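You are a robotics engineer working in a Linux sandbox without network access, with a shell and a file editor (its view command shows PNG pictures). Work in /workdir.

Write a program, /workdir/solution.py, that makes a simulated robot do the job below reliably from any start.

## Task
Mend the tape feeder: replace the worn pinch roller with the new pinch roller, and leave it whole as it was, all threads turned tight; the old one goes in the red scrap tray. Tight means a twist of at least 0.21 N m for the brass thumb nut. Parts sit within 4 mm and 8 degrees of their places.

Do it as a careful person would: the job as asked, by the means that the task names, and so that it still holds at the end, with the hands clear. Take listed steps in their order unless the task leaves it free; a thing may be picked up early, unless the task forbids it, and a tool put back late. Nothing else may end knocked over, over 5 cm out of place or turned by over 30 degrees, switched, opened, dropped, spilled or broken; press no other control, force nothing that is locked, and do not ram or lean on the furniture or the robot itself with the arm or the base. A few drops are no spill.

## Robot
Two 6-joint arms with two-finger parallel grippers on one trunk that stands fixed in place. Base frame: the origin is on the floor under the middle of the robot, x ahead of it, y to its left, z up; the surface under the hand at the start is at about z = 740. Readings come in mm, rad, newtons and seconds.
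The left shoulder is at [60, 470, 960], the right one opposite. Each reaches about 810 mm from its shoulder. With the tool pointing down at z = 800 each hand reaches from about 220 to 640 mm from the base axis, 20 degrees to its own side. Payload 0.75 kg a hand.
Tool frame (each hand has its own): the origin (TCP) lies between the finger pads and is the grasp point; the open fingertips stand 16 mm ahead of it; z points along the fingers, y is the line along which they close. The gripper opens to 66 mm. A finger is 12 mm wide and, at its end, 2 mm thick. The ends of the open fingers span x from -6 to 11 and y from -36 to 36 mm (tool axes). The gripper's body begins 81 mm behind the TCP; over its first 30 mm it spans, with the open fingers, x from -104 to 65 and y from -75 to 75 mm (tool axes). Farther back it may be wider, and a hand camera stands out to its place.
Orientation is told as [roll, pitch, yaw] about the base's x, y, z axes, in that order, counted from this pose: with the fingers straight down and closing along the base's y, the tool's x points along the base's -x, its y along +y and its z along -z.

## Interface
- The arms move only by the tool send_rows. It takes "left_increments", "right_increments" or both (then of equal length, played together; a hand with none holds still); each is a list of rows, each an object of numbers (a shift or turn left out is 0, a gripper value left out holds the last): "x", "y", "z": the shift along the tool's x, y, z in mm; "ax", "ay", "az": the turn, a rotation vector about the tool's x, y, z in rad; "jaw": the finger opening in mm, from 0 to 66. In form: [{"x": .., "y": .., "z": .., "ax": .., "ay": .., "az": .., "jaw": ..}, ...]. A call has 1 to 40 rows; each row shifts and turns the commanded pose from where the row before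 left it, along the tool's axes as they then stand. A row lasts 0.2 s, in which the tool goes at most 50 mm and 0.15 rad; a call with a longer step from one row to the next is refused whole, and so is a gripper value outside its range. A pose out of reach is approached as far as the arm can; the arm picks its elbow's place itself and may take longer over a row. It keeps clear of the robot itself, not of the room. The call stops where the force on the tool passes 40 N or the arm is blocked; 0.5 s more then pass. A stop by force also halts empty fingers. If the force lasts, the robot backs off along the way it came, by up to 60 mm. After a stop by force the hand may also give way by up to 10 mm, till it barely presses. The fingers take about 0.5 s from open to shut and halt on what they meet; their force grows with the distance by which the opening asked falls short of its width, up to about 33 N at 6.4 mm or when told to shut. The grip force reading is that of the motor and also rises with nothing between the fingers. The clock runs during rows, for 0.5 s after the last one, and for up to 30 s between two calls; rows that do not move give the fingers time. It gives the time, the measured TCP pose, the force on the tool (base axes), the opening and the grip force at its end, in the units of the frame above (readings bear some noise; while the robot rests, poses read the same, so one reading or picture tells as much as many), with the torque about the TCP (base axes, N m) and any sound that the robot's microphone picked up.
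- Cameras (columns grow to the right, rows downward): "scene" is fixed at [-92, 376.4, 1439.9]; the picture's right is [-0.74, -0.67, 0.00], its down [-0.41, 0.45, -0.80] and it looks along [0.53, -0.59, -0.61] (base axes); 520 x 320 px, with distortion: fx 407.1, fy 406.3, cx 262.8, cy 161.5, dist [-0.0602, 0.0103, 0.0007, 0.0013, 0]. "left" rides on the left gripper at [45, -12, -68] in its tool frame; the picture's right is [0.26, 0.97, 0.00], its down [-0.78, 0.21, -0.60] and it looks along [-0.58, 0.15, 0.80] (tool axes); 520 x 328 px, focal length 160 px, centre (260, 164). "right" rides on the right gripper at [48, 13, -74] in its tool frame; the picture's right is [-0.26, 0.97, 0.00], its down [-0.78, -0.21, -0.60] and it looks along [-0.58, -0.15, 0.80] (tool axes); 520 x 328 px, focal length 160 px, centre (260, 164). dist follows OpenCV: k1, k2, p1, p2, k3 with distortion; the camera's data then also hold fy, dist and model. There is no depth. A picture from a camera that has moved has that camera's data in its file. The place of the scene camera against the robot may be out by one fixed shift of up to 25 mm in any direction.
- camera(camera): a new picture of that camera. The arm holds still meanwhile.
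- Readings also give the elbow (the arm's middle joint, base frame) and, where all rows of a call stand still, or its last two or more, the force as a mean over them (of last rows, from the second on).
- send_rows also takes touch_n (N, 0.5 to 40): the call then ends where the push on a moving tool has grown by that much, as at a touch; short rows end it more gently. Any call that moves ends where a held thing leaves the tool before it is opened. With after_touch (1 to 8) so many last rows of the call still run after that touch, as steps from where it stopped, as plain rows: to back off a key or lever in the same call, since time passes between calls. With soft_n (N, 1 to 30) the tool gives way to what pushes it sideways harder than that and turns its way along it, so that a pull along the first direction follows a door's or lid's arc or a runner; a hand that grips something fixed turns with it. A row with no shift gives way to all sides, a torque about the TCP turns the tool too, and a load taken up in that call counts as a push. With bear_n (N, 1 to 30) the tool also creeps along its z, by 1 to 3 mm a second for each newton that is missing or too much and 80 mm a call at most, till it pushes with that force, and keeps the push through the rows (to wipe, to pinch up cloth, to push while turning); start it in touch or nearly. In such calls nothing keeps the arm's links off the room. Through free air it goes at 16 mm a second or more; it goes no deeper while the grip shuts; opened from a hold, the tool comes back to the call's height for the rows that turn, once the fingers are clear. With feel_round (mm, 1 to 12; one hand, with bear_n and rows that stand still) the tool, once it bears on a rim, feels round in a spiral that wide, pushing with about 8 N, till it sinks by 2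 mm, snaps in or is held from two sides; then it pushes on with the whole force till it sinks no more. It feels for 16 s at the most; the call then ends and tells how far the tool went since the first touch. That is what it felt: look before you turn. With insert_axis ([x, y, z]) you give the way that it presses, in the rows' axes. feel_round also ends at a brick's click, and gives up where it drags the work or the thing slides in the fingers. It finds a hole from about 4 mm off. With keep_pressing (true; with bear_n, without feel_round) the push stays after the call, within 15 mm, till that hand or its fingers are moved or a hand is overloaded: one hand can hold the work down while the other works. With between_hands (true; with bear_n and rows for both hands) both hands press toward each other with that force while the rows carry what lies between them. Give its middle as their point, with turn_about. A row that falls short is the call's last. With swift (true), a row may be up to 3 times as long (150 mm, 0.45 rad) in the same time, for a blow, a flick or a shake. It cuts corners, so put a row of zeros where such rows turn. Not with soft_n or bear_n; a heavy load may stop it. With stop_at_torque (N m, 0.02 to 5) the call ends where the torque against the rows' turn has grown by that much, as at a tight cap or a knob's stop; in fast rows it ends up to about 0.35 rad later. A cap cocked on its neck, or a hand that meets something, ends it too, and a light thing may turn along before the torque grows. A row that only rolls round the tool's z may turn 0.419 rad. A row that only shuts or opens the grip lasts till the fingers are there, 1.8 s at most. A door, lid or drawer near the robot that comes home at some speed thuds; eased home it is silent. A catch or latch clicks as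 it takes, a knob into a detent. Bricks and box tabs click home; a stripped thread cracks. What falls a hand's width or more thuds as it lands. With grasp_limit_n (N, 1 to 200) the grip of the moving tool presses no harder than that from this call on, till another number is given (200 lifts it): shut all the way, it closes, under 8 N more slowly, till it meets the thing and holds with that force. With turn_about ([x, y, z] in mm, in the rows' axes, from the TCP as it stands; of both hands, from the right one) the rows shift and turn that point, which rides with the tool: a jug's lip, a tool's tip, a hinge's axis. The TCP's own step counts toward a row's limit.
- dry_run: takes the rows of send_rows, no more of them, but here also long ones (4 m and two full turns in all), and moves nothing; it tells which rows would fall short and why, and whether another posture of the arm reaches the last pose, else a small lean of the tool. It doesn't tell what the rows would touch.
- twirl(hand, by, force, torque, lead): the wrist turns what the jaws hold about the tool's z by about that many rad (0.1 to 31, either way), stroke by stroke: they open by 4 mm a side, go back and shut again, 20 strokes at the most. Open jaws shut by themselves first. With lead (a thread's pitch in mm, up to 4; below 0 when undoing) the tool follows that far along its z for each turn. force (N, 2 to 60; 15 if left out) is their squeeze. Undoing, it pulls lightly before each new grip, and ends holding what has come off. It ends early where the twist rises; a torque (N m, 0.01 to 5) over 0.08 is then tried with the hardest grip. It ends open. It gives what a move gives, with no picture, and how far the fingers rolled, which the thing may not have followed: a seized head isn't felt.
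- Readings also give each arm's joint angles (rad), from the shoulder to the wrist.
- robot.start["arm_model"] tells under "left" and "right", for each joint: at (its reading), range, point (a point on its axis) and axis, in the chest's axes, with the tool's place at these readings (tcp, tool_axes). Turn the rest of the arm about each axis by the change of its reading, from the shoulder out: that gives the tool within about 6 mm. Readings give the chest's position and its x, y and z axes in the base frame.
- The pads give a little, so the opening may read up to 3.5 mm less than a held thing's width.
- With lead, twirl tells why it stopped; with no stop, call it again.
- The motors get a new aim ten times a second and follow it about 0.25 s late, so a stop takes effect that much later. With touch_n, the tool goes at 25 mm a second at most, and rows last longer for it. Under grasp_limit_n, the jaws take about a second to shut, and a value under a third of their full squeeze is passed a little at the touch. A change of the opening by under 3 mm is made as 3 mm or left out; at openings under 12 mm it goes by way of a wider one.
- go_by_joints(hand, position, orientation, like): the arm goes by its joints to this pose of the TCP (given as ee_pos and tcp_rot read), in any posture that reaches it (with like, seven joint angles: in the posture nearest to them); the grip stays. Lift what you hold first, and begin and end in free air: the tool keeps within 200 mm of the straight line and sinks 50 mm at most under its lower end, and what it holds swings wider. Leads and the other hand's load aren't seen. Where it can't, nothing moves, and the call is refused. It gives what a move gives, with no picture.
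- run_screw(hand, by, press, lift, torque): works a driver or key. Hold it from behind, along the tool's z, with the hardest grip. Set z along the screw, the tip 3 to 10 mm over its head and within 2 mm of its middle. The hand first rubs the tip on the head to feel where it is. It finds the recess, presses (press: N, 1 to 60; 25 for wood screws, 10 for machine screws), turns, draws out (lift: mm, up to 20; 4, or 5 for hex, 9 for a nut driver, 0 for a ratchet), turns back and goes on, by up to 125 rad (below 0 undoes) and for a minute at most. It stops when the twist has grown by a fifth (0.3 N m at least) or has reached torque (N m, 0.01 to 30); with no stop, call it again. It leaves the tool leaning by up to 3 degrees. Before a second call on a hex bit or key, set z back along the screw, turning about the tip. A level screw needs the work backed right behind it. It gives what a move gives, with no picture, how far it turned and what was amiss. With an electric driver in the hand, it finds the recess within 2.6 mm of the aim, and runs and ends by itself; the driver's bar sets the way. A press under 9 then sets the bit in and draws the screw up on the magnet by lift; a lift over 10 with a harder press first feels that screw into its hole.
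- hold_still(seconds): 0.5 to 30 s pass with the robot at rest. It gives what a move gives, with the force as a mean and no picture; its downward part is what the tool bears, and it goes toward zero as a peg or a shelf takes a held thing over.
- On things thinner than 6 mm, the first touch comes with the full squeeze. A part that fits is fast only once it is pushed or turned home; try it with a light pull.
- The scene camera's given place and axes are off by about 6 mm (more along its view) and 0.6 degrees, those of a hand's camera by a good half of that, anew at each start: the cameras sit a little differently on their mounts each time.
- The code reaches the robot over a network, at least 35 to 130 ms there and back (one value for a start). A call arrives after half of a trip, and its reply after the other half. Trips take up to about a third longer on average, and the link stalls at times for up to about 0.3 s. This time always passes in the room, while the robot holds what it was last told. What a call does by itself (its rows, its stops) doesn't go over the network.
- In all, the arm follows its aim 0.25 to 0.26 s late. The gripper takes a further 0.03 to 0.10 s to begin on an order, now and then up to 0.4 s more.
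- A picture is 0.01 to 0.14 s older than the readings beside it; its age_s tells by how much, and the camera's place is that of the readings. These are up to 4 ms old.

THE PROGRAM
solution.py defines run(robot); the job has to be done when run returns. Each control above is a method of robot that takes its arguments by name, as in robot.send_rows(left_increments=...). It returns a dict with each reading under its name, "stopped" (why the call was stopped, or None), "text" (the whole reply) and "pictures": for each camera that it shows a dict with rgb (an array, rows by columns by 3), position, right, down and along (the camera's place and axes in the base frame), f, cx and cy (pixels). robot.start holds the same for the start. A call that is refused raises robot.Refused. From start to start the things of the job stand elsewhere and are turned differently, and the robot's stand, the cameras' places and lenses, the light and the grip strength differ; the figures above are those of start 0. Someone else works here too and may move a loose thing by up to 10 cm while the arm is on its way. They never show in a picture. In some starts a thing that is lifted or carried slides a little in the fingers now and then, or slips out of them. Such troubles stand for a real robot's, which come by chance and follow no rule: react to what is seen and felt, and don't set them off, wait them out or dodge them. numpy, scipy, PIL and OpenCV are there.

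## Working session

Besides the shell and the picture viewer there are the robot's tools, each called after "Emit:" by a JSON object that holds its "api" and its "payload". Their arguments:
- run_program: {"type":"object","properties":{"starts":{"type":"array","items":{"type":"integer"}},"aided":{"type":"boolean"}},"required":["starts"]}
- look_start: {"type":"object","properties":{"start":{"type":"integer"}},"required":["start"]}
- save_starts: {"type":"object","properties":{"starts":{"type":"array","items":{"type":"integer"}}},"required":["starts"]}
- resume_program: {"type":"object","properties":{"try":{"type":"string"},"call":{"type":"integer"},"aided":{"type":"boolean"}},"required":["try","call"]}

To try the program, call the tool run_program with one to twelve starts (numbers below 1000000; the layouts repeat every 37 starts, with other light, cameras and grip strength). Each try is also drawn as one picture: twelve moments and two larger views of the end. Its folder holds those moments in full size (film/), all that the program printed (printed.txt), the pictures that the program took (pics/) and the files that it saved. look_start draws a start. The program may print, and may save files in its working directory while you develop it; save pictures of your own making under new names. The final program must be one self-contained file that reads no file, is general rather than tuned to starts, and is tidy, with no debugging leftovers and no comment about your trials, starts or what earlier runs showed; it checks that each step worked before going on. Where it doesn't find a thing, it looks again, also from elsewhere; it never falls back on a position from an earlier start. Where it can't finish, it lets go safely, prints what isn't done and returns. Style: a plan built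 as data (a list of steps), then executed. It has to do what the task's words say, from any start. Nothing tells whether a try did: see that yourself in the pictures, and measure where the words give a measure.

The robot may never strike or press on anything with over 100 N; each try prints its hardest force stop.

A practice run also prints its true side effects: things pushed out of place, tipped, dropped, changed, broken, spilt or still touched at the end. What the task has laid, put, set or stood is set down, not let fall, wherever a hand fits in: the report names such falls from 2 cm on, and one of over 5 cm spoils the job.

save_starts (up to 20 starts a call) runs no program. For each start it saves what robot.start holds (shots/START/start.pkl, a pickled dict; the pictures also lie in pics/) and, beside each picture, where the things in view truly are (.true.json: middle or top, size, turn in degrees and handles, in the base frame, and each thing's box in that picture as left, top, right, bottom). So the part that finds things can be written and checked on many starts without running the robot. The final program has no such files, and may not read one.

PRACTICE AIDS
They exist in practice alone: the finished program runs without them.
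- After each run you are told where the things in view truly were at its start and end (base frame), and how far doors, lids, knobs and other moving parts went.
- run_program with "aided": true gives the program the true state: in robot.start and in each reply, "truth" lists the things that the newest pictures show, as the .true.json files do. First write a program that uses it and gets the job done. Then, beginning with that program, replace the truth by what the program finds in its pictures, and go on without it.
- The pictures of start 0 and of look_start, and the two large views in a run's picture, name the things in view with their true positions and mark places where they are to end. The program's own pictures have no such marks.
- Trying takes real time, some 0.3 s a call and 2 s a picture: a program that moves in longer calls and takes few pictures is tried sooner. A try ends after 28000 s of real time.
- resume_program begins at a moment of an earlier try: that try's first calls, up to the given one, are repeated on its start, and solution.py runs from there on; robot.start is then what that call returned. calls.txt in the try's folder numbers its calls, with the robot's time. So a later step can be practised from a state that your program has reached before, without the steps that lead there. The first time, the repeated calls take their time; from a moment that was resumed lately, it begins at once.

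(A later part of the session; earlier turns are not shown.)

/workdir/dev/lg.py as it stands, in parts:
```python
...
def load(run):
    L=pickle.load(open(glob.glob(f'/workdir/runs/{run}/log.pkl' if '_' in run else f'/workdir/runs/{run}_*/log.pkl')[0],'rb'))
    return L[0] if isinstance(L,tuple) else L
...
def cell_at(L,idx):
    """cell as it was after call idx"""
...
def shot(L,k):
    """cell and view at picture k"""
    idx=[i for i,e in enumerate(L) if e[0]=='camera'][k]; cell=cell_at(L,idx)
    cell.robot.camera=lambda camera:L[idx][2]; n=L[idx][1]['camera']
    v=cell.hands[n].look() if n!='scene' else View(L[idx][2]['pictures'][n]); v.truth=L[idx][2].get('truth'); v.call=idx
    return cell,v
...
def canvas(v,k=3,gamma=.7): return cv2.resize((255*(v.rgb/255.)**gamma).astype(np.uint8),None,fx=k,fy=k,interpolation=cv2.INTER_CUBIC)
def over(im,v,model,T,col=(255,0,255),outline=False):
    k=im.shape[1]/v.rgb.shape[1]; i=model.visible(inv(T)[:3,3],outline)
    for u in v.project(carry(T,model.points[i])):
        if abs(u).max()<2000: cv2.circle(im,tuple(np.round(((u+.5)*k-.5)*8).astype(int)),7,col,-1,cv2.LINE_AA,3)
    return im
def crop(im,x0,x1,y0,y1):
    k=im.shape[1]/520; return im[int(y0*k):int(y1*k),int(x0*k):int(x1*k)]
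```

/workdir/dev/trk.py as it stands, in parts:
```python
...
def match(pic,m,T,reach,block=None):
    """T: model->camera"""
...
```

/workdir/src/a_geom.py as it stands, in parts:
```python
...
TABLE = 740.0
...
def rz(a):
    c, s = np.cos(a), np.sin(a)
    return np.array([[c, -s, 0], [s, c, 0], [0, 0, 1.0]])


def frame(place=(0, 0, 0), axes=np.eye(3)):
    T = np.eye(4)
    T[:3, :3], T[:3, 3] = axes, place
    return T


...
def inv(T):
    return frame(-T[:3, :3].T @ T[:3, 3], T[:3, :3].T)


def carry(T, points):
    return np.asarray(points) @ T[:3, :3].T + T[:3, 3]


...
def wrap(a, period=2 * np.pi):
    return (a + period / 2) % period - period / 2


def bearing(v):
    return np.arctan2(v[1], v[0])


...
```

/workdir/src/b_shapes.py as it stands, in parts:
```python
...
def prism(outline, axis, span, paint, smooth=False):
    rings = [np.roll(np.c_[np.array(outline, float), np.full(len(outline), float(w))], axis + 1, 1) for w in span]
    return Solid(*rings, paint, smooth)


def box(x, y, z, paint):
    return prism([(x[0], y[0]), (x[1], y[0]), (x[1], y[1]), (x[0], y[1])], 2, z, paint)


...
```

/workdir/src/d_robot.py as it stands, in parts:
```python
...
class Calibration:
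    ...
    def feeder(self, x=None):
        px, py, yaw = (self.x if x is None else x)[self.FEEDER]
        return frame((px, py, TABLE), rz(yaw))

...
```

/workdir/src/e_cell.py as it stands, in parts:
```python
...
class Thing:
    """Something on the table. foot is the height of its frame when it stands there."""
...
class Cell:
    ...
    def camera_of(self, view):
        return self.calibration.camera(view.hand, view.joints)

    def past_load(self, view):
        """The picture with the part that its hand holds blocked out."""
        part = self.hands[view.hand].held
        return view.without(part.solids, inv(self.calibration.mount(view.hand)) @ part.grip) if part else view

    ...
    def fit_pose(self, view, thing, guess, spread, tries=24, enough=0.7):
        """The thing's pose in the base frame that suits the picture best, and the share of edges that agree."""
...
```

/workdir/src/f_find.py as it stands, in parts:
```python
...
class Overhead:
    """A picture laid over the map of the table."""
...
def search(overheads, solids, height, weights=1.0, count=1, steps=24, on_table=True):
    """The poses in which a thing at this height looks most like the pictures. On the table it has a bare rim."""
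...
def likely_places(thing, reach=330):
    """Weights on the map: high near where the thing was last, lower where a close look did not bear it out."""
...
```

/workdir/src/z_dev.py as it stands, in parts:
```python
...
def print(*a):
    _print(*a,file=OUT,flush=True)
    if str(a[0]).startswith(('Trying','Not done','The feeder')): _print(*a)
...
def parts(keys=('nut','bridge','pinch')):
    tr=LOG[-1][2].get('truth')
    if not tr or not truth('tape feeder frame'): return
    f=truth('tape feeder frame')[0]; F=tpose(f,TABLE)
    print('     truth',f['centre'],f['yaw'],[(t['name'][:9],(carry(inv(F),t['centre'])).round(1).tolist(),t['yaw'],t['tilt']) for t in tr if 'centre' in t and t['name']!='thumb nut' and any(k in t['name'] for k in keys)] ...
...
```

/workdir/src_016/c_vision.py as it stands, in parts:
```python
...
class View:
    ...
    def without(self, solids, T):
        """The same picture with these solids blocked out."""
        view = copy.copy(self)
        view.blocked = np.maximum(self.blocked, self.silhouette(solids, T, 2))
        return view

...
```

```bash
cd /workdir/dev; cat > t21.py <<'E'
from lg import *
import re
# tray looks and rest looks
for d in sorted(glob.glob('/workdir/runs/027_*')):
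    run=d.split('/')[-1]; L=load(run); ls=open(d+'/out.txt').read().split('\n')
    pic=None; step=None; first=False
    for k,l in enumerate(ls):
        m=re.match(r'  \[pic (\d+)',l)
        if m: pic=int(m.group(1))
        if l.startswith('==== MARK'): step=l.split()[2]
        if l.startswith('  WAY new'): first=True
        tray=l.startswith('     fit 7 ') ; rest=l.startswith('     fit 2 ') and first
        if not(tray or rest): continue
        c,v=shot(L,pic)
        name='tray' if tray else 'rest'
        tr=[t for t in v.truth or [] if name in t['name'] and 'centre' in t]
        if not tr: print(run,name,'no truth'); continue
        t=min(tr,key=lambda t:abs(t['centre'][0]-450)); before=cell_at(L,v.call-1); thing=getattr(before,name)
        def err(T): return '%5.1f %5.1f %5.1f'%(*(T[:2,3]-t['centre'][:2]),np.degrees(wrap(bearing(T[:,0])-np.radians(t['yaw']),np.pi)))
        if tray:
            s,T=search([Overhead(c,v)],thing.solids,TABLE,likely_places(thing,100))[0]
            seen,share=c.fit_pose(c.past_load(v),thing,T,[6,6,1.5,.01,.01,.12],enough=.55)
            print(run,'tray',l.split()[3],'was',err(thing.pose),'colour %.2f'%s,err(T),'refit %.2f'%share,err(seen))
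        else:
            first=False; p=c.parts['new roller']; w=v
            if p.pose is not None: w=v.without(p.solids,inv(c.camera_of(v))@p.pose)
            seen,share=c.fit_pose(w,thing,thing.pose,[4,4,1,.01,.01,.06],enough=.6)
            print(run,'   rest was',err(thing.pose),'fit %.2f'%share,err(seen))
E
python3 t21.py
```

```text
027_start12    rest was   5.0   2.0   0.0 fit 0.00   5.0   2.0   0.0
027_start17    rest was   7.0   0.0   0.0 fit 0.81   6.3   0.2   0.1
027_start19    rest was  -2.0  -5.0   0.0 fit 0.00  -2.0  -5.0   0.0
027_start24    rest was   1.0   6.0   0.0 fit 0.58   1.0   5.9  -0.3
027_start24    rest was   1.0   6.0   0.0 fit 0.57   1.2   5.6  -0.5
027_start25    rest was   1.0   2.0   0.0 fit 0.54  -2.2   1.6  -0.2
027_start26    rest was  -3.0   2.0   0.0 fit 0.44  -3.4  -0.9  -0.0
027_start26    rest was  -3.0   2.0   0.0 fit 0.56  -5.1  -2.5  -0.2
027_start27    rest was  -3.0   2.0   0.0 fit 0.00  -3.0   2.0   0.0
027_start28    rest was  -9.0  -2.0   0.0 fit 0.43  -9.3  -0.6   0.4
027_start28    rest was  -9.0  -2.0   0.0 fit 0.59  -8.0  -0.5  -0.5
027_start28    rest was  -6.0  -2.0   2.0 fit 0.49  -7.0   1.0  -0.1
027_start28    rest was  -6.0  -2.0   2.0 fit 0.57  -8.6 -14.4  -0.2
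027_start28    rest was  -9.0  -4.0   2.0 fit 0.60  -8.2  -2.5  -0.7
027_start29    rest was  -1.0  -4.0   0.0 fit 0.67   2.6  -3.8  -0.6
027_start30    rest was   5.0   2.0   0.0 fit 0.54   3.7  -0.3   1.1
027_start30    rest was   5.0   2.0   0.0 fit 0.48   2.8  -0.4   1.9
027_start31    rest was  -3.0   6.0   0.0 fit 0.57  -2.1   2.9   0.4
027_start31    rest was  -3.0   6.0   0.0 fit 0.56  -4.3   6.6   2.4
027_start32    rest was  -1.0   0.0   0.0 fit 0.50   1.5  -1.1  -0.7
```

```bash
cd /workdir/dev; sed -i "s/l.startswith('     fit 7 ') ; rest=l.startswith('     fit 2 ') and first/l.startswith('     fit 9 '); rest=False/; s/027_\*/02[07]_*/" t21.py; python3 t21.py
```

```text
020_start13 tray 0.52 was  -7.0   0.0   0.0 colour 0.53   1.0 -24.0 -90.0 refit 0.27  11.0 -19.8  88.8
020_start14 tray 0.40 was   1.0  -1.0   2.0 colour 0.44 -15.0  -5.0 -88.0 refit 0.18 -12.8 -16.5  89.4
020_start15 tray 0.52 was  -1.0  -4.0   0.0 colour 0.48   7.0 -20.0 -90.0 refit 0.29  16.4 -14.5  89.7
020_start16 tray 0.56 was  -5.0  -2.0   0.0 colour 0.51   3.0 -22.0 -90.0 refit 0.29  12.3 -13.0  89.3
020_start18 tray 0.53 was  -1.0  -4.0   0.0 colour 0.54   7.0 -24.0 -90.0 refit 0.30 -26.0 -13.8  89.8
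020_start20 tray 0.40 was   1.0  -4.0   0.0 colour 0.43   9.0 -16.0 -90.0 refit 0.22  19.2 -10.1  89.8
020_start21 tray 0.50 was  -3.0  -3.0   2.0 colour 0.49 -15.0  -7.0  84.5 refit 0.22 -18.7 -14.0  89.6
020_start22 tray 0.48 was   8.0   1.0  -3.0 colour 0.48 -12.0 -11.0  79.5 refit 0.19  -9.4 -24.8 -89.3
027_start12 tray 0.42 was   6.0   0.0  -0.5 colour 0.44 -34.0  -8.0  82.0 refit 0.21 -23.9 -20.7 -89.7
027_start17 tray 0.48 was  12.0 -14.0  -4.5 colour 0.42 -16.0  14.0  70.5 refit 0.16 -19.4  35.8  88.6
027_start19 tray 0.45 was   9.0   5.0   0.0 colour 0.31  17.0 -47.0 -82.5 refit 0.25  -2.1 -35.8  89.5
027_start24 tray 0.60 was   7.0  10.0   0.0 colour 0.50  15.0   6.0  75.0 refit 0.21  22.3  -5.8 -89.9
027_start25 tray 0.44 was  -1.0  -2.0   0.0 colour 0.40   7.0 -30.0 -90.0 refit 0.21  17.9 -23.6 -88.9
027_start26 tray 0.55 was  -5.0   2.0   0.0 colour 0.51   7.0 -18.0 -90.0 refit 0.24  21.7 -10.9  89.7
027_start27 tray 0.23 was  19.0  -2.0   0.0 colour 0.51  -5.0  -6.0  75.0 refit 0.17  12.2 -14.3  88.7
027_start27 tray 0.45 was  -5.0   2.0   0.0 colour 0.52  -1.0 -18.0 -90.0 refit 0.24  12.1 -14.4  89.0
027_start28 tray 0.51 was -15.0  -2.0  -2.0 colour 0.49 -23.0 -10.0  73.0 refit 0.23 -20.5 -19.8  88.5
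027_start29 tray 0.39 was   5.0  -4.0   7.5 colour 0.45  -3.0 -28.0 -90.0 refit 0.25 -18.9 -28.9 -89.6
027_start30 tray 0.53 was  -1.0  -2.0   0.0 colour 0.42  -5.0 -18.0 -90.0 refit 0.23  14.7 -13.6  88.7
027_start31 tray 0.48 was   3.0   2.0   0.0 colour 0.50   7.0 -14.0 -90.0 refit 0.31  18.5  -9.9 -89.4
027_start32 tray 0.39 was  -7.0   0.0   0.0 colour 0.40  -3.0 -52.0 -90.0 refit 0.12  10.0 -50.9  89.6
```

```bash
cd /workdir/dev; python3 - <<'E'
s=open('t21.py').read()
a=s.index("            s,T=search([Over"); b=s.index("        else:\n            first")
s=s[:a]+"""            out=[]
            for sp,n in ((6,24),(10,24),(10,48)):
                seen,share=c.fit_pose(c.past_load(v),thing,thing.pose,[sp,sp,1.5,.01,.01,sp/100],n,enough=.55); out.append('%.2f %s |'%(share,err(seen)))
            print(run,'was',err(thing.pose),'|',*out)
"""+s[b:]
open('t21.py','w').write(s)
E
python3 t21.py
```

```text
020_start13 was  -7.0   0.0   0.0 | 0.54  -5.3   5.0  -0.9 | 0.53  -4.2   5.4  -0.4 | 0.49  -5.6 -14.1  -0.8 |
020_start14 was   1.0  -1.0   2.0 | 0.48  -3.1   0.1  -0.1 | 0.47  -2.4   0.1  -0.1 | 0.46  -3.5  -0.3   0.6 |
020_start15 was  -1.0  -4.0   0.0 | 0.54  -9.1  10.2  -0.1 | 0.55  -9.1  10.2  -0.1 | 0.50  -9.2  -1.0   0.0 |
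020_start16 was  -5.0  -2.0   0.0 | 0.55 -13.5  12.0  -0.4 | 0.51  -4.8  -8.3  -0.4 | 0.51  -3.6  12.1  -0.4 |
020_start18 was  -1.0  -4.0   0.0 | 0.58  -3.0  -1.7  -0.2 | 0.53  -1.9  -1.0  -0.2 | 0.54  -1.9  -1.0  -0.3 |
020_start20 was   1.0  -4.0   0.0 | 0.42   2.8  -5.5   1.1 | 0.41  -7.6  -5.5   0.4 | 0.43  -7.3  -5.9   0.6 |
020_start21 was  -3.0  -3.0   2.0 | 0.51  10.0  -5.2   0.0 | 0.46  -1.9  -1.7   0.5 | 0.49   9.5  -5.1   0.4 |
020_start22 was   8.0   1.0  -3.0 | 0.51  -5.4  -1.9   0.2 | 0.48   2.1   3.2   0.1 | 0.48   2.1   3.2   0.1 |
027_start12 was   6.0   0.0  -0.5 | 0.38  -0.7  -0.6   0.4 | 0.38  -0.8  -0.6   0.3 | 0.49   5.3  10.3   0.6 |
027_start17 was  12.0 -14.0  -4.5 | 0.53   5.6   1.2  -0.3 | 0.39  22.8  -9.9  -0.4 | 0.53  -3.0   6.9  -0.3 |
027_start19 was   9.0   5.0   0.0 | 0.46   5.1  -6.9  -0.2 | 0.46  -9.1   7.4  -0.2 | 0.47   5.1  -6.9  -0.3 |
027_start24 was   7.0  10.0   0.0 | 0.60   6.0   6.7   0.6 | 0.60   6.0   6.7   0.6 | 0.60   6.0   6.7   0.6 |
027_start25 was  -1.0  -2.0   0.0 | 0.47  -8.5   0.1   0.6 | 0.43   1.5  -6.9   0.4 | 0.51  -8.4  -8.1   0.6 |
027_start26 was  -5.0   2.0   0.0 | 0.56  -3.9   2.5  -0.4 | 0.56  -3.9   2.5  -0.3 | 0.56  -3.9   2.5  -0.3 |
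027_start27 was  19.0  -2.0   0.0 | 0.36  -4.7  -7.1  -1.0 | 0.38 -13.8  -1.5  -0.4 | 0.43 -13.4  -0.5  -0.8 |
027_start27 was  -5.0   2.0   0.0 | 0.53 -13.7  10.5  -0.5 | 0.51  -3.5  10.8  -0.1 | 0.51 -13.7  10.5  -0.5 |
027_start28 was -15.0  -2.0  -2.0 | 0.57 -12.8   0.3  -1.0 | 0.52 -13.1   0.2  -1.1 | 0.52 -13.1   0.2  -1.0 |
027_start29 was   5.0  -4.0   7.5 | 0.37 -13.0  -4.9  -0.1 | 0.43 -12.9 -13.2   0.1 | 0.40  -2.6 -13.4   0.3 |
027_start30 was  -1.0  -2.0   0.0 | 0.53  -0.2   0.4  -0.9 | 0.52  -0.2   0.4  -0.9 | 0.52  -0.2   0.4  -0.9 |
027_start31 was   3.0   2.0   0.0 | 0.52  -7.5  14.6   0.9 | 0.51  -7.5  14.7   0.9 | 0.53   2.9  15.1   0.6 |
027_start32 was  -7.0   0.0   0.0 | 0.45 -14.9   9.3  -0.9 | 0.43 -14.9  13.1  -0.9 | 0.44 -14.8  13.0  -1.0 |
```

```bash
cd /workdir/dev; cat > t22.py <<'E'
from lg import *
for d in sorted(glob.glob('/workdir/runs/02[07]_*')):
    run=d.split('/')[-1]; L=load(run); last={}
    for e in L:
        for t in e[2].get('truth') or []:
            if 'centre' in t: last[t['name']]=t
    tr=[v for k,v in last.items() if 'tray' in k]; w=[v for k,v in last.items() if 'worn' in k]
    T=frame(tr[0]['centre'],rz(np.radians(tr[0]['yaw'])))
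    print(run,carry(inv(T),w[0]['centre']).round(1),round(wrap(w[0]['yaw']-tr[0]['yaw'],180)),w[0]['tilt'],tr[0]['size'])
c,v=shot(load('027_start32'),0)
E
python3 t22.py; grep -n "fit 9 " -B3 ../runs/027_start32/out.txt | grep pic;  grep -n "fit 9 " -B3 ../runs/027_start31/out.txt | grep pic
```

```text
020_start12 [ 12.4 224.5  46. ] 19 0 [180.0, 130.0, 40.0]
020_start13 [-11. -12.   2.] 0 13 [180.0, 130.0, 40.0]
020_start14 [ 2.5 14.1  2. ] -1 0 [180.0, 130.0, 40.0]
020_start15 [-10.  -1.   2.] 0 0 [180.0, 130.0, 40.0]
020_start16 [-12. -12.   2.] 0 0 [180.0, 130.0, 40.0]
020_start17 [ 202.3 -133.4   46. ] -43 0 [180.0, 130.0, 40.0]
020_start18 [0. 0. 2.] -1 0 [180.0, 130.0, 40.0]
020_start19 [-308.3 -124.5   46. ] -34 0 [180.0, 130.0, 40.0]
020_start20 [  8. -10.   2.] 0 0 [180.0, 130.0, 40.0]
020_start21 [-0.6  1.9  2. ] 0 13 [180.0, 130.0, 40.0]
020_start22 [-15.  -1.   2.] 0 0 [180.0, 130.0, 40.0]
020_start23 [-206. -124.   46.] -13 0 [180.0, 130.0, 40.0]
027_start12 [-8.5 -2.8  2. ] 0 13 [180.0, 130.0, 40.0]
027_start17 [-12.2   0.4   2. ] -1 13 [180.0, 130.0, 40.0]
027_start19 [9.2 7.8 2. ] 0 13 [180.0, 130.0, 40.0]
027_start24 [ 2. -1.  2.] 0 167 [180.0, 130.0, 40.0]
027_start25 [  1. -12.   2.] 0 13 [180.0, 130.0, 40.0]
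027_start26 [ 1. -1.  2.] 0 0 [180.0, 130.0, 40.0]
027_start27 [-11.  -2.   2.] 0 0 [180.0, 130.0, 40.0]
027_start28 [ 2.6 -1.8  2. ] -1 0 [180.0, 130.0, 40.0]
027_start29 [ 1. -3.  2.] 0 13 [180.0, 130.0, 40.0]
027_start30 [-1. -4.  2.] -1 13 [180.0, 130.0, 40.0]
027_start31 [ 9. -1.  2.] 0 0 [180.0, 130.0, 40.0]
027_start32 [ 7. -8.  2.] 0 13 [180.0, 130.0, 40.0]
403-  [pic 53 call 280 left]
391-  [pic 53 call 275 right]
```

```bash
cd /workdir/dev; cat > t23.py <<'E'
from lg import *
ims=[]
for run in ('027_start32','027_start31','027_start27','027_start25'):
    import re
    ls=open('/workdir/runs/%s/out.txt'%run).read().split('\n')
    for l in ls:
        m=re.match(r'  \[pic (\d+)',l)
        if m: pic=int(m.group(1))
        if l.startswith('     fit 9 '): p=pic
    c,v=shot(load(run),p); im=canvas(v,2,1); over(im,v,c.tray.model,inv(c.camera_of(v))@c.tray.pose,(0,255,255)); ims.append(crop(im,80,440,20,300))
cv2.imwrite('/workdir/v/a.png',np.vstack([np.hstack(ims[:2]),np.hstack(ims[2:])])[...,::-1])
E
python3 t23.py
```

```text
(no output)
```

View /workdir/v/a.png

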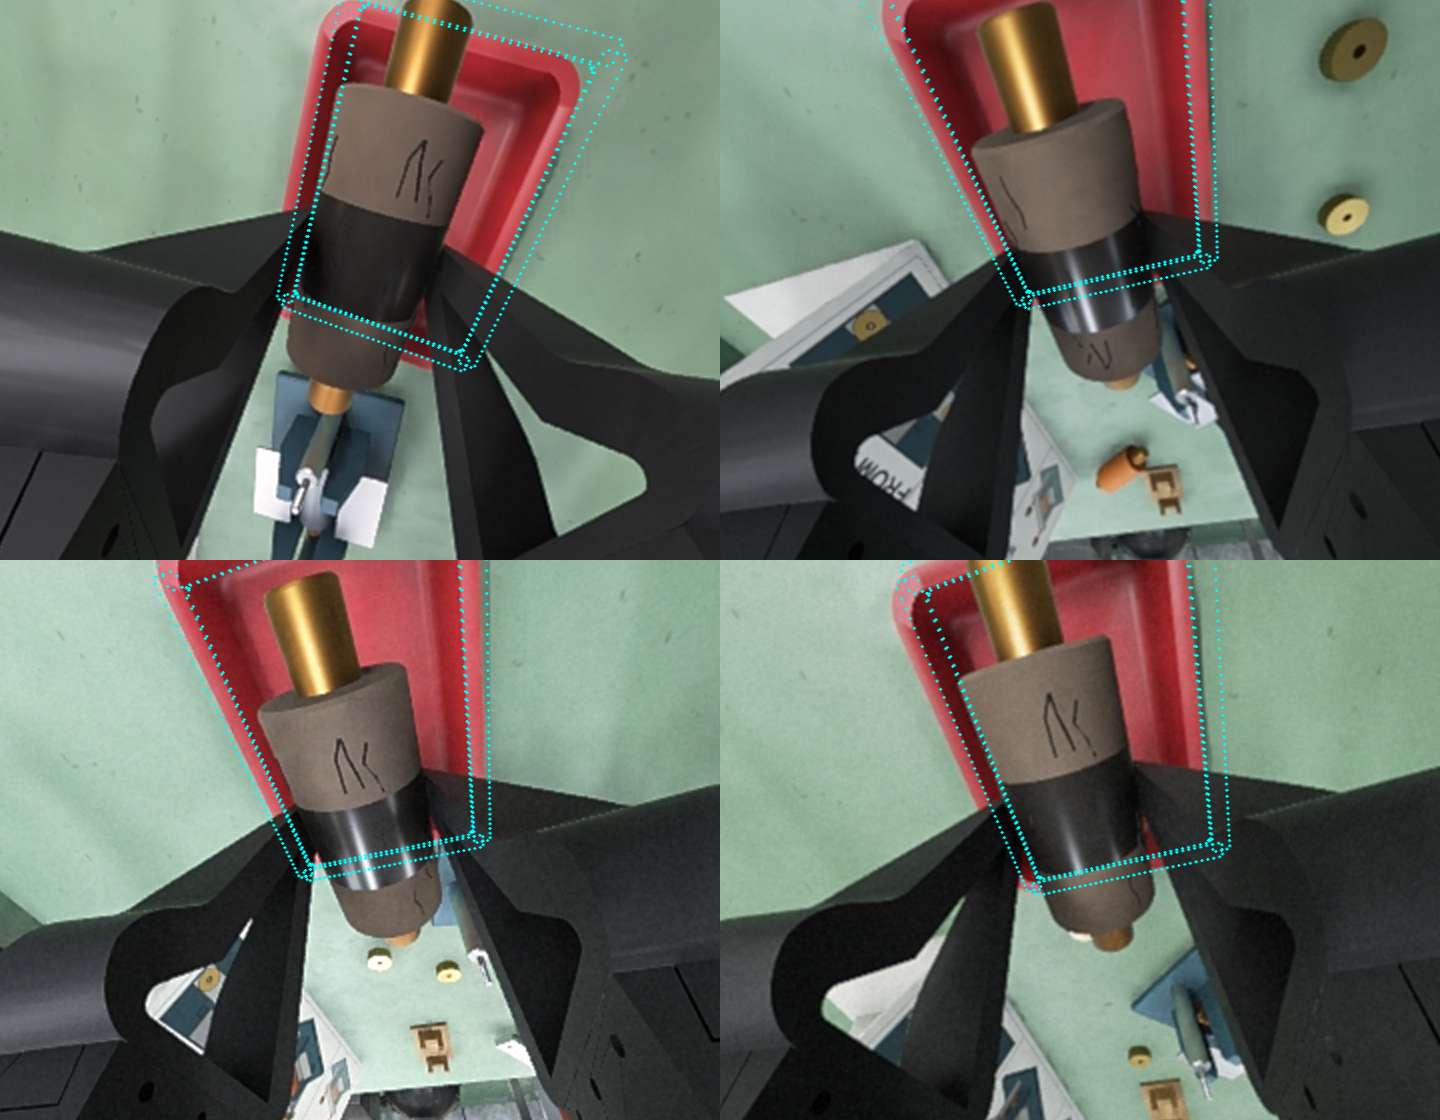

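```bash
cd /workdir/dev; cat > t24.py <<'E'
from lg import *
import re
data=[]
for d in sorted(glob.glob('/workdir/runs/02[07]_*')):
    run=d.split('/')[-1]; L=load(run); ls=open(d+'/out.txt').read().split('\n')
    for l in ls:
        m=re.match(r'  \[pic (\d+)',l)
        if m: pic=int(m.group(1))
        if l.startswith('     fit 9 '):
            c,v=shot(L,pic); t=min([t for t in v.truth if 'tray' in t['name']],key=lambda t:abs(t['centre'][0]-450))
            f=[t for e in L[:v.call+1] for t in e[2].get('truth') or [] if t['name']=='tape feeder frame'][-1]
            data.append((run,c,v,cell_at(L,v.call-1).tray.pose,t,f))
def solids_(ox,oy,rim,top=40,slope=8):
    ix,iy=ox-rim,oy-rim
    S=[box((-ix+slope,ix-slope),(-iy+slope,iy-slope),(0,4),'red')]
    for s in (-1,1):
        S.append(prism([(s*(iy-slope),0),(s*(iy-slope+4),0),(s*(iy+4),top-3),(s*iy,top-3)],0,(-ix,ix),'red'))
        S.append(prism([(0,s*(ix-slope)),(0,s*(ix-slope+4)),(top-3,s*(ix+4)),(top-3,s*ix)],1,(-iy,iy),'red'))
        S.append(box((-ox+5,ox-5),(s*iy,s*oy),(top-4,top),'red')); S.append(box((s*ix,s*ox),(-oy+5,oy-5),(top-4,top),'red'))
    return S
ims=[]
for dims in ((97,72,11),(92,67,10),(90,65,10),(90,65,8),(92,67,8)):
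    th=Thing('t',solids_(*dims)); out=[]
    for run,c,v,T,t,f in data:
        seen,share=c.fit_pose(c.past_load(v),th,T,[8,8,1.5,.01,.01,.1],24,enough=.6)
        e=carry(inv(frame(t['centre'],rz(np.radians(t['yaw'])))),seen[:3,3]-np.r_[c.calibration.feeder()[:2,3]-f['centre'][:2],0])
        out.append((share,*e[:2]))
        if dims==(90,65,10) and run in ('027_start32','027_start31','027_start25','027_start29'):
            im=canvas(v,2,1); over(im,v,th.model,inv(c.camera_of(v))@seen,(0,255,255)); ims.append(crop(im,80,440,0,220))
    out=np.array(out); print(dims,'share',out[:,0].mean().round(2),out[:,0].min().round(2),'rms',np.sqrt((out[:,1:]**2).mean(0)),'max',abs(out[:,1:]).max(0))
cv2.imwrite('/workdir/v/a.png',np.vstack([np.hstack(ims[:2]),np.hstack(ims[2:])])[...,::-1])
E
python3 t24.py
```

```text
Traceback (most recent call last):
  File "/workdir/dev/t24.py", line 10, in <module>
    c,v=shot(L,pic); t=min([t for t in v.truth if 'tray' in t['name']],key=lambda t:abs(t['centre'][0]-450))
                       ~~~^^^^^^^^^^^^^^^^^^^^^^^^^^^^^^^^^^^^^^^^^^^^^^^^^^^^^^^^^^^^^^^^^^^^^^^^^^^^^^^^^^
  File "/workdir/dev/t24.py", line 10, in <lambda>
    c,v=shot(L,pic); t=min([t for t in v.truth if 'tray' in t['name']],key=lambda t:abs(t['centre'][0]-450))
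                                                                                        ~^^^^^^^^^^
KeyError: 'centre'
```

View /workdir/v/a.png

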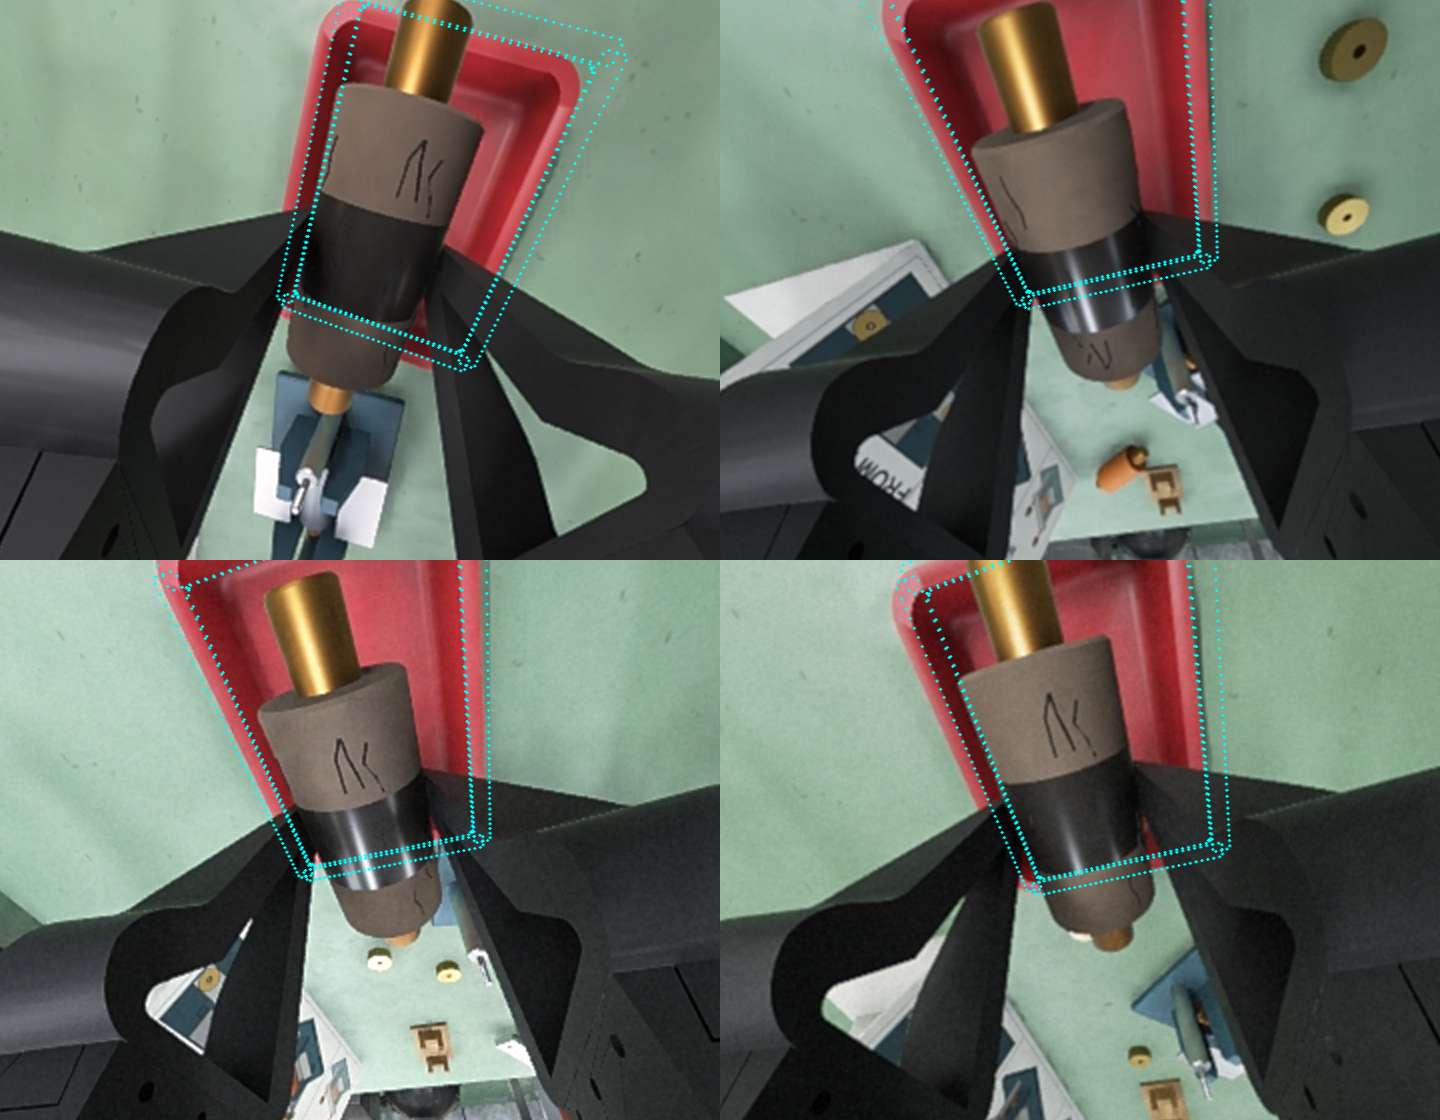

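```bash
cd /workdir/dev; sed -i "s/if 'tray' in t\['name'\]\],key/if 'tray' in t['name'] and 'centre' in t],key/; s/if t\['name'\]=='tape feeder frame'\]/if t['name']=='tape feeder frame' and 'centre' in t]/" t24.py; python3 t24.py
```

```text
(97, 72, 11) share 0.46 0.26 rms [8.36 5.56] max [19.79 16.42]
(92, 67, 10) share 0.5 0.33 rms [8.58 5.39] max [21.26  8.29]
(90, 65, 10) share 0.47 0.32 rms [7.32 6.32] max [17.77 11.2 ]
(90, 65, 8) share 0.58 0.37 rms [6.46 5.01] max [14.72  7.57]
(92, 67, 8) share 0.6 0.34 rms [6.72 4.05] max [16.3  12.17]
```

```bash
cd /workdir/dev; sed -i "s/for dims in ((97.*/for dims in ((91,66,8),(91,66,7),(91,66,6),(90,65,6),(90,65,7),(92,67,7),(91,66,7,40,4)):/; s/dims==(90,65,10)/dims==(91,66,7)/" t24.py; python3 t24.py
```

```text
(91, 66, 8) share 0.57 0.28 rms [7.21 4.61] max [19.21  8.58]
(91, 66, 7) share 0.5 0.37 rms [4.89 3.51] max [9.04 6.8 ]
(91, 66, 6) share 0.44 0.3 rms [7.83 6.68] max [20.2  23.13]
(90, 65, 6) share 0.46 0.3 rms [6.83 4.28] max [18.26  9.71]
(90, 65, 7) share 0.47 0.26 rms [6.58 3.89] max [15.7   6.96]
(92, 67, 7) share 0.51 0.31 rms [7.66 3.46] max [19.06 12.32]
(91, 66, 7, 40, 4) share 0.45 0.36 rms [10.72  5.72] max [25.63 12.17]
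```

View /workdir/v/a.png

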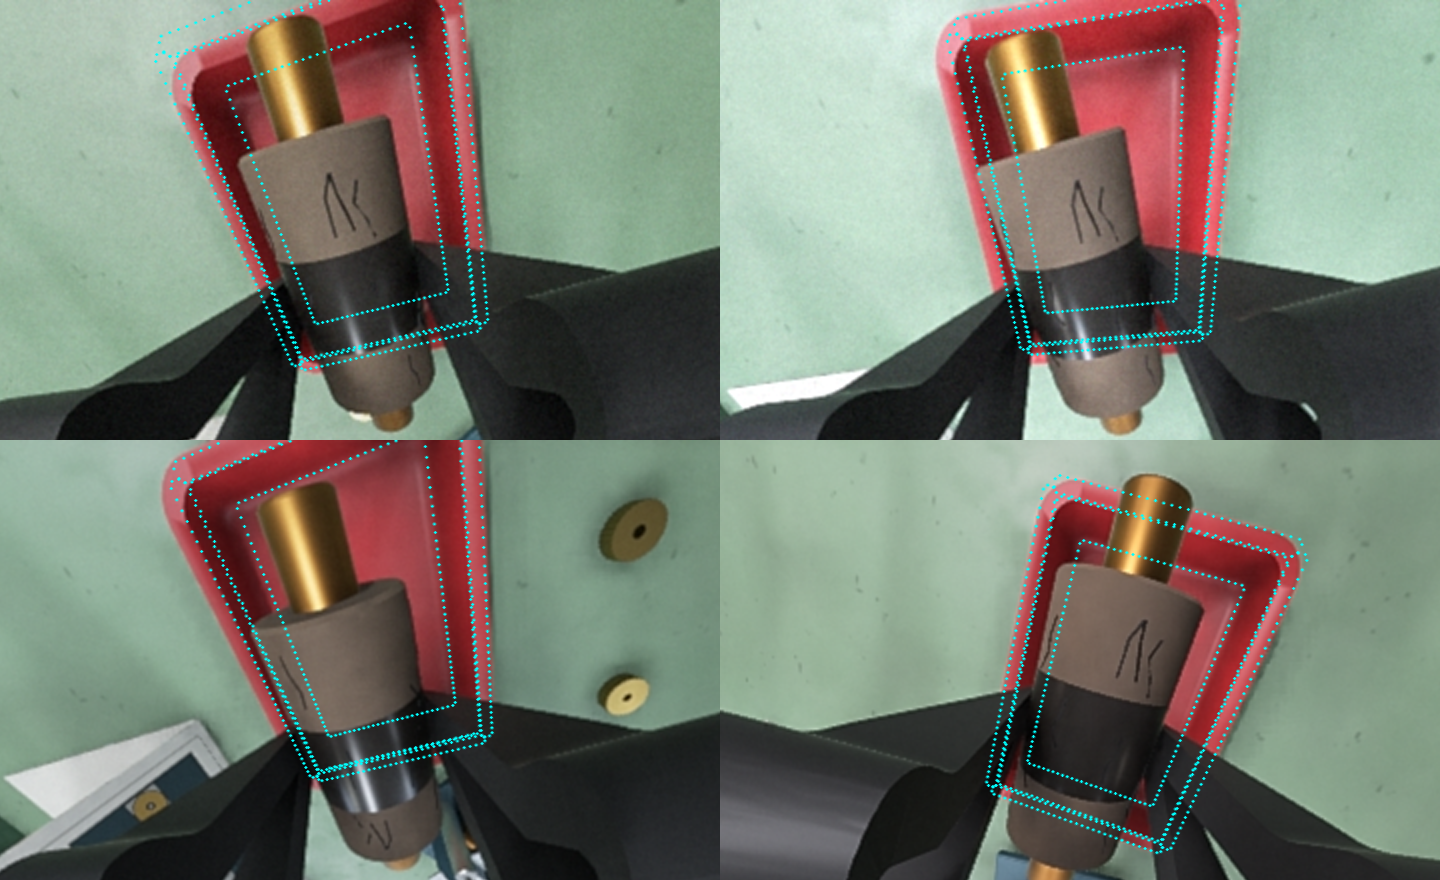

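```bash
cd /workdir/dev; python3 - <<'E'
s=open('t24.py').read()
s=s[:s.index('ims=[]')]+'''
def tp(c,t,f): return frame(np.r_[np.array(t['centre'][:2])+c.calibration.feeder()[:2,3]-f['centre'][:2],TABLE],rz(np.radians(t['yaw'])))
views=[c.past_load(v) for _,c,v,*_ in data]
def score(d):
    th=Thing('t',solids_(d[0]+25,*d)); out=[]
    for (run,c,v,T,t,f),w in zip(data,views):
        c.random=np.random.default_rng(0)
        out.append(c.fit_pose(w,th,tp(c,t,f),[3,3,.7,.005,.005,.02],4,enough=.9)[1])
    return np.mean(out)
d=np.array([67,9,40,8.]); best=score(d); print(d,best)
for it in range(2):
    for j,st in enumerate((1,1,1.5,2)):
        for s in (1,-1):
            while True:
                e=d.copy(); e[j]+=s*st/(1+it); sc=score(e)
                if sc>best: d,best=e,sc; print(d,round(best,3),flush=True)
                else: break
'''
open('t25.py','w').write(s)
E
time python3 t25.py
```

```text
[67.  9. 40.  8.] 0.4785173153979558
[66.  9. 40.  8.] 0.522
[66.  8. 40.  8.] 0.543
[66.   8.  38.5  8. ] 0.558
[66.  8. 37.  8.] 0.559
[66.   8.5 37.   8. ] 0.569
real	1m1.135s
user	0m57.501s
sys	0m3.385s
```

```bash
cd /workdir/dev; python3 - <<'E'
s=open('t24.py').read()
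s=s[:s.index('ims=[]')]+'''
for dims,n,en in (((91,66,8.5,38.5,8),24,.55),((91,66,8.5,38.5,8),48,.8),((91,66,8.5,38.5,5),48,.8),((91,66,8.5,38.5,11),48,.8),((89,66,8.5,38.5,8),48,.8)):
    th=Thing('t',solids_(*dims)); out=[]
    for run,c,v,T,t,f in data:
        seen,share=c.fit_pose(c.past_load(v),th,T,[7,7,1,.005,.005,.05],n,enough=en)
        e=carry(inv(frame(t['centre'],rz(np.radians(t['yaw'])))),seen[:3,3]-np.r_[c.calibration.feeder()[:2,3]-f['centre'][:2],0])
        out.append((share,*e[:2]))
    out=np.array(out); print(dims,n,'share',out[:,0].mean().round(2),out[:,0].min().round(2),'rms',np.sqrt((out[:,1:]**2).mean(0)),'max',abs(out[:,1:]).max(0),flush=True)
'''
open('t25.py','w').write(s)
E
time python3 t25.py
```

```text
(91, 66, 8.5, 38.5, 8) 24 share 0.61 0.48 rms [5.72 4.74] max [11.59  7.56]
(91, 66, 8.5, 38.5, 8) 48 share 0.62 0.37 rms [8.07 4.7 ] max [23.03  7.69]
(91, 66, 8.5, 38.5, 5) 48 share 0.53 0.42 rms [6.69 4.71] max [15.05  7.77]
(91, 66, 8.5, 38.5, 11) 48 share 0.56 0.34 rms [13.65  4.74] max [24.22  7.92]
(89, 66, 8.5, 38.5, 8) 48 share 0.62 0.34 rms [10.66  5.31] max [25.03 11.89]
real	1m59.599s
user	1m56.527s
sys	0m2.955s
```

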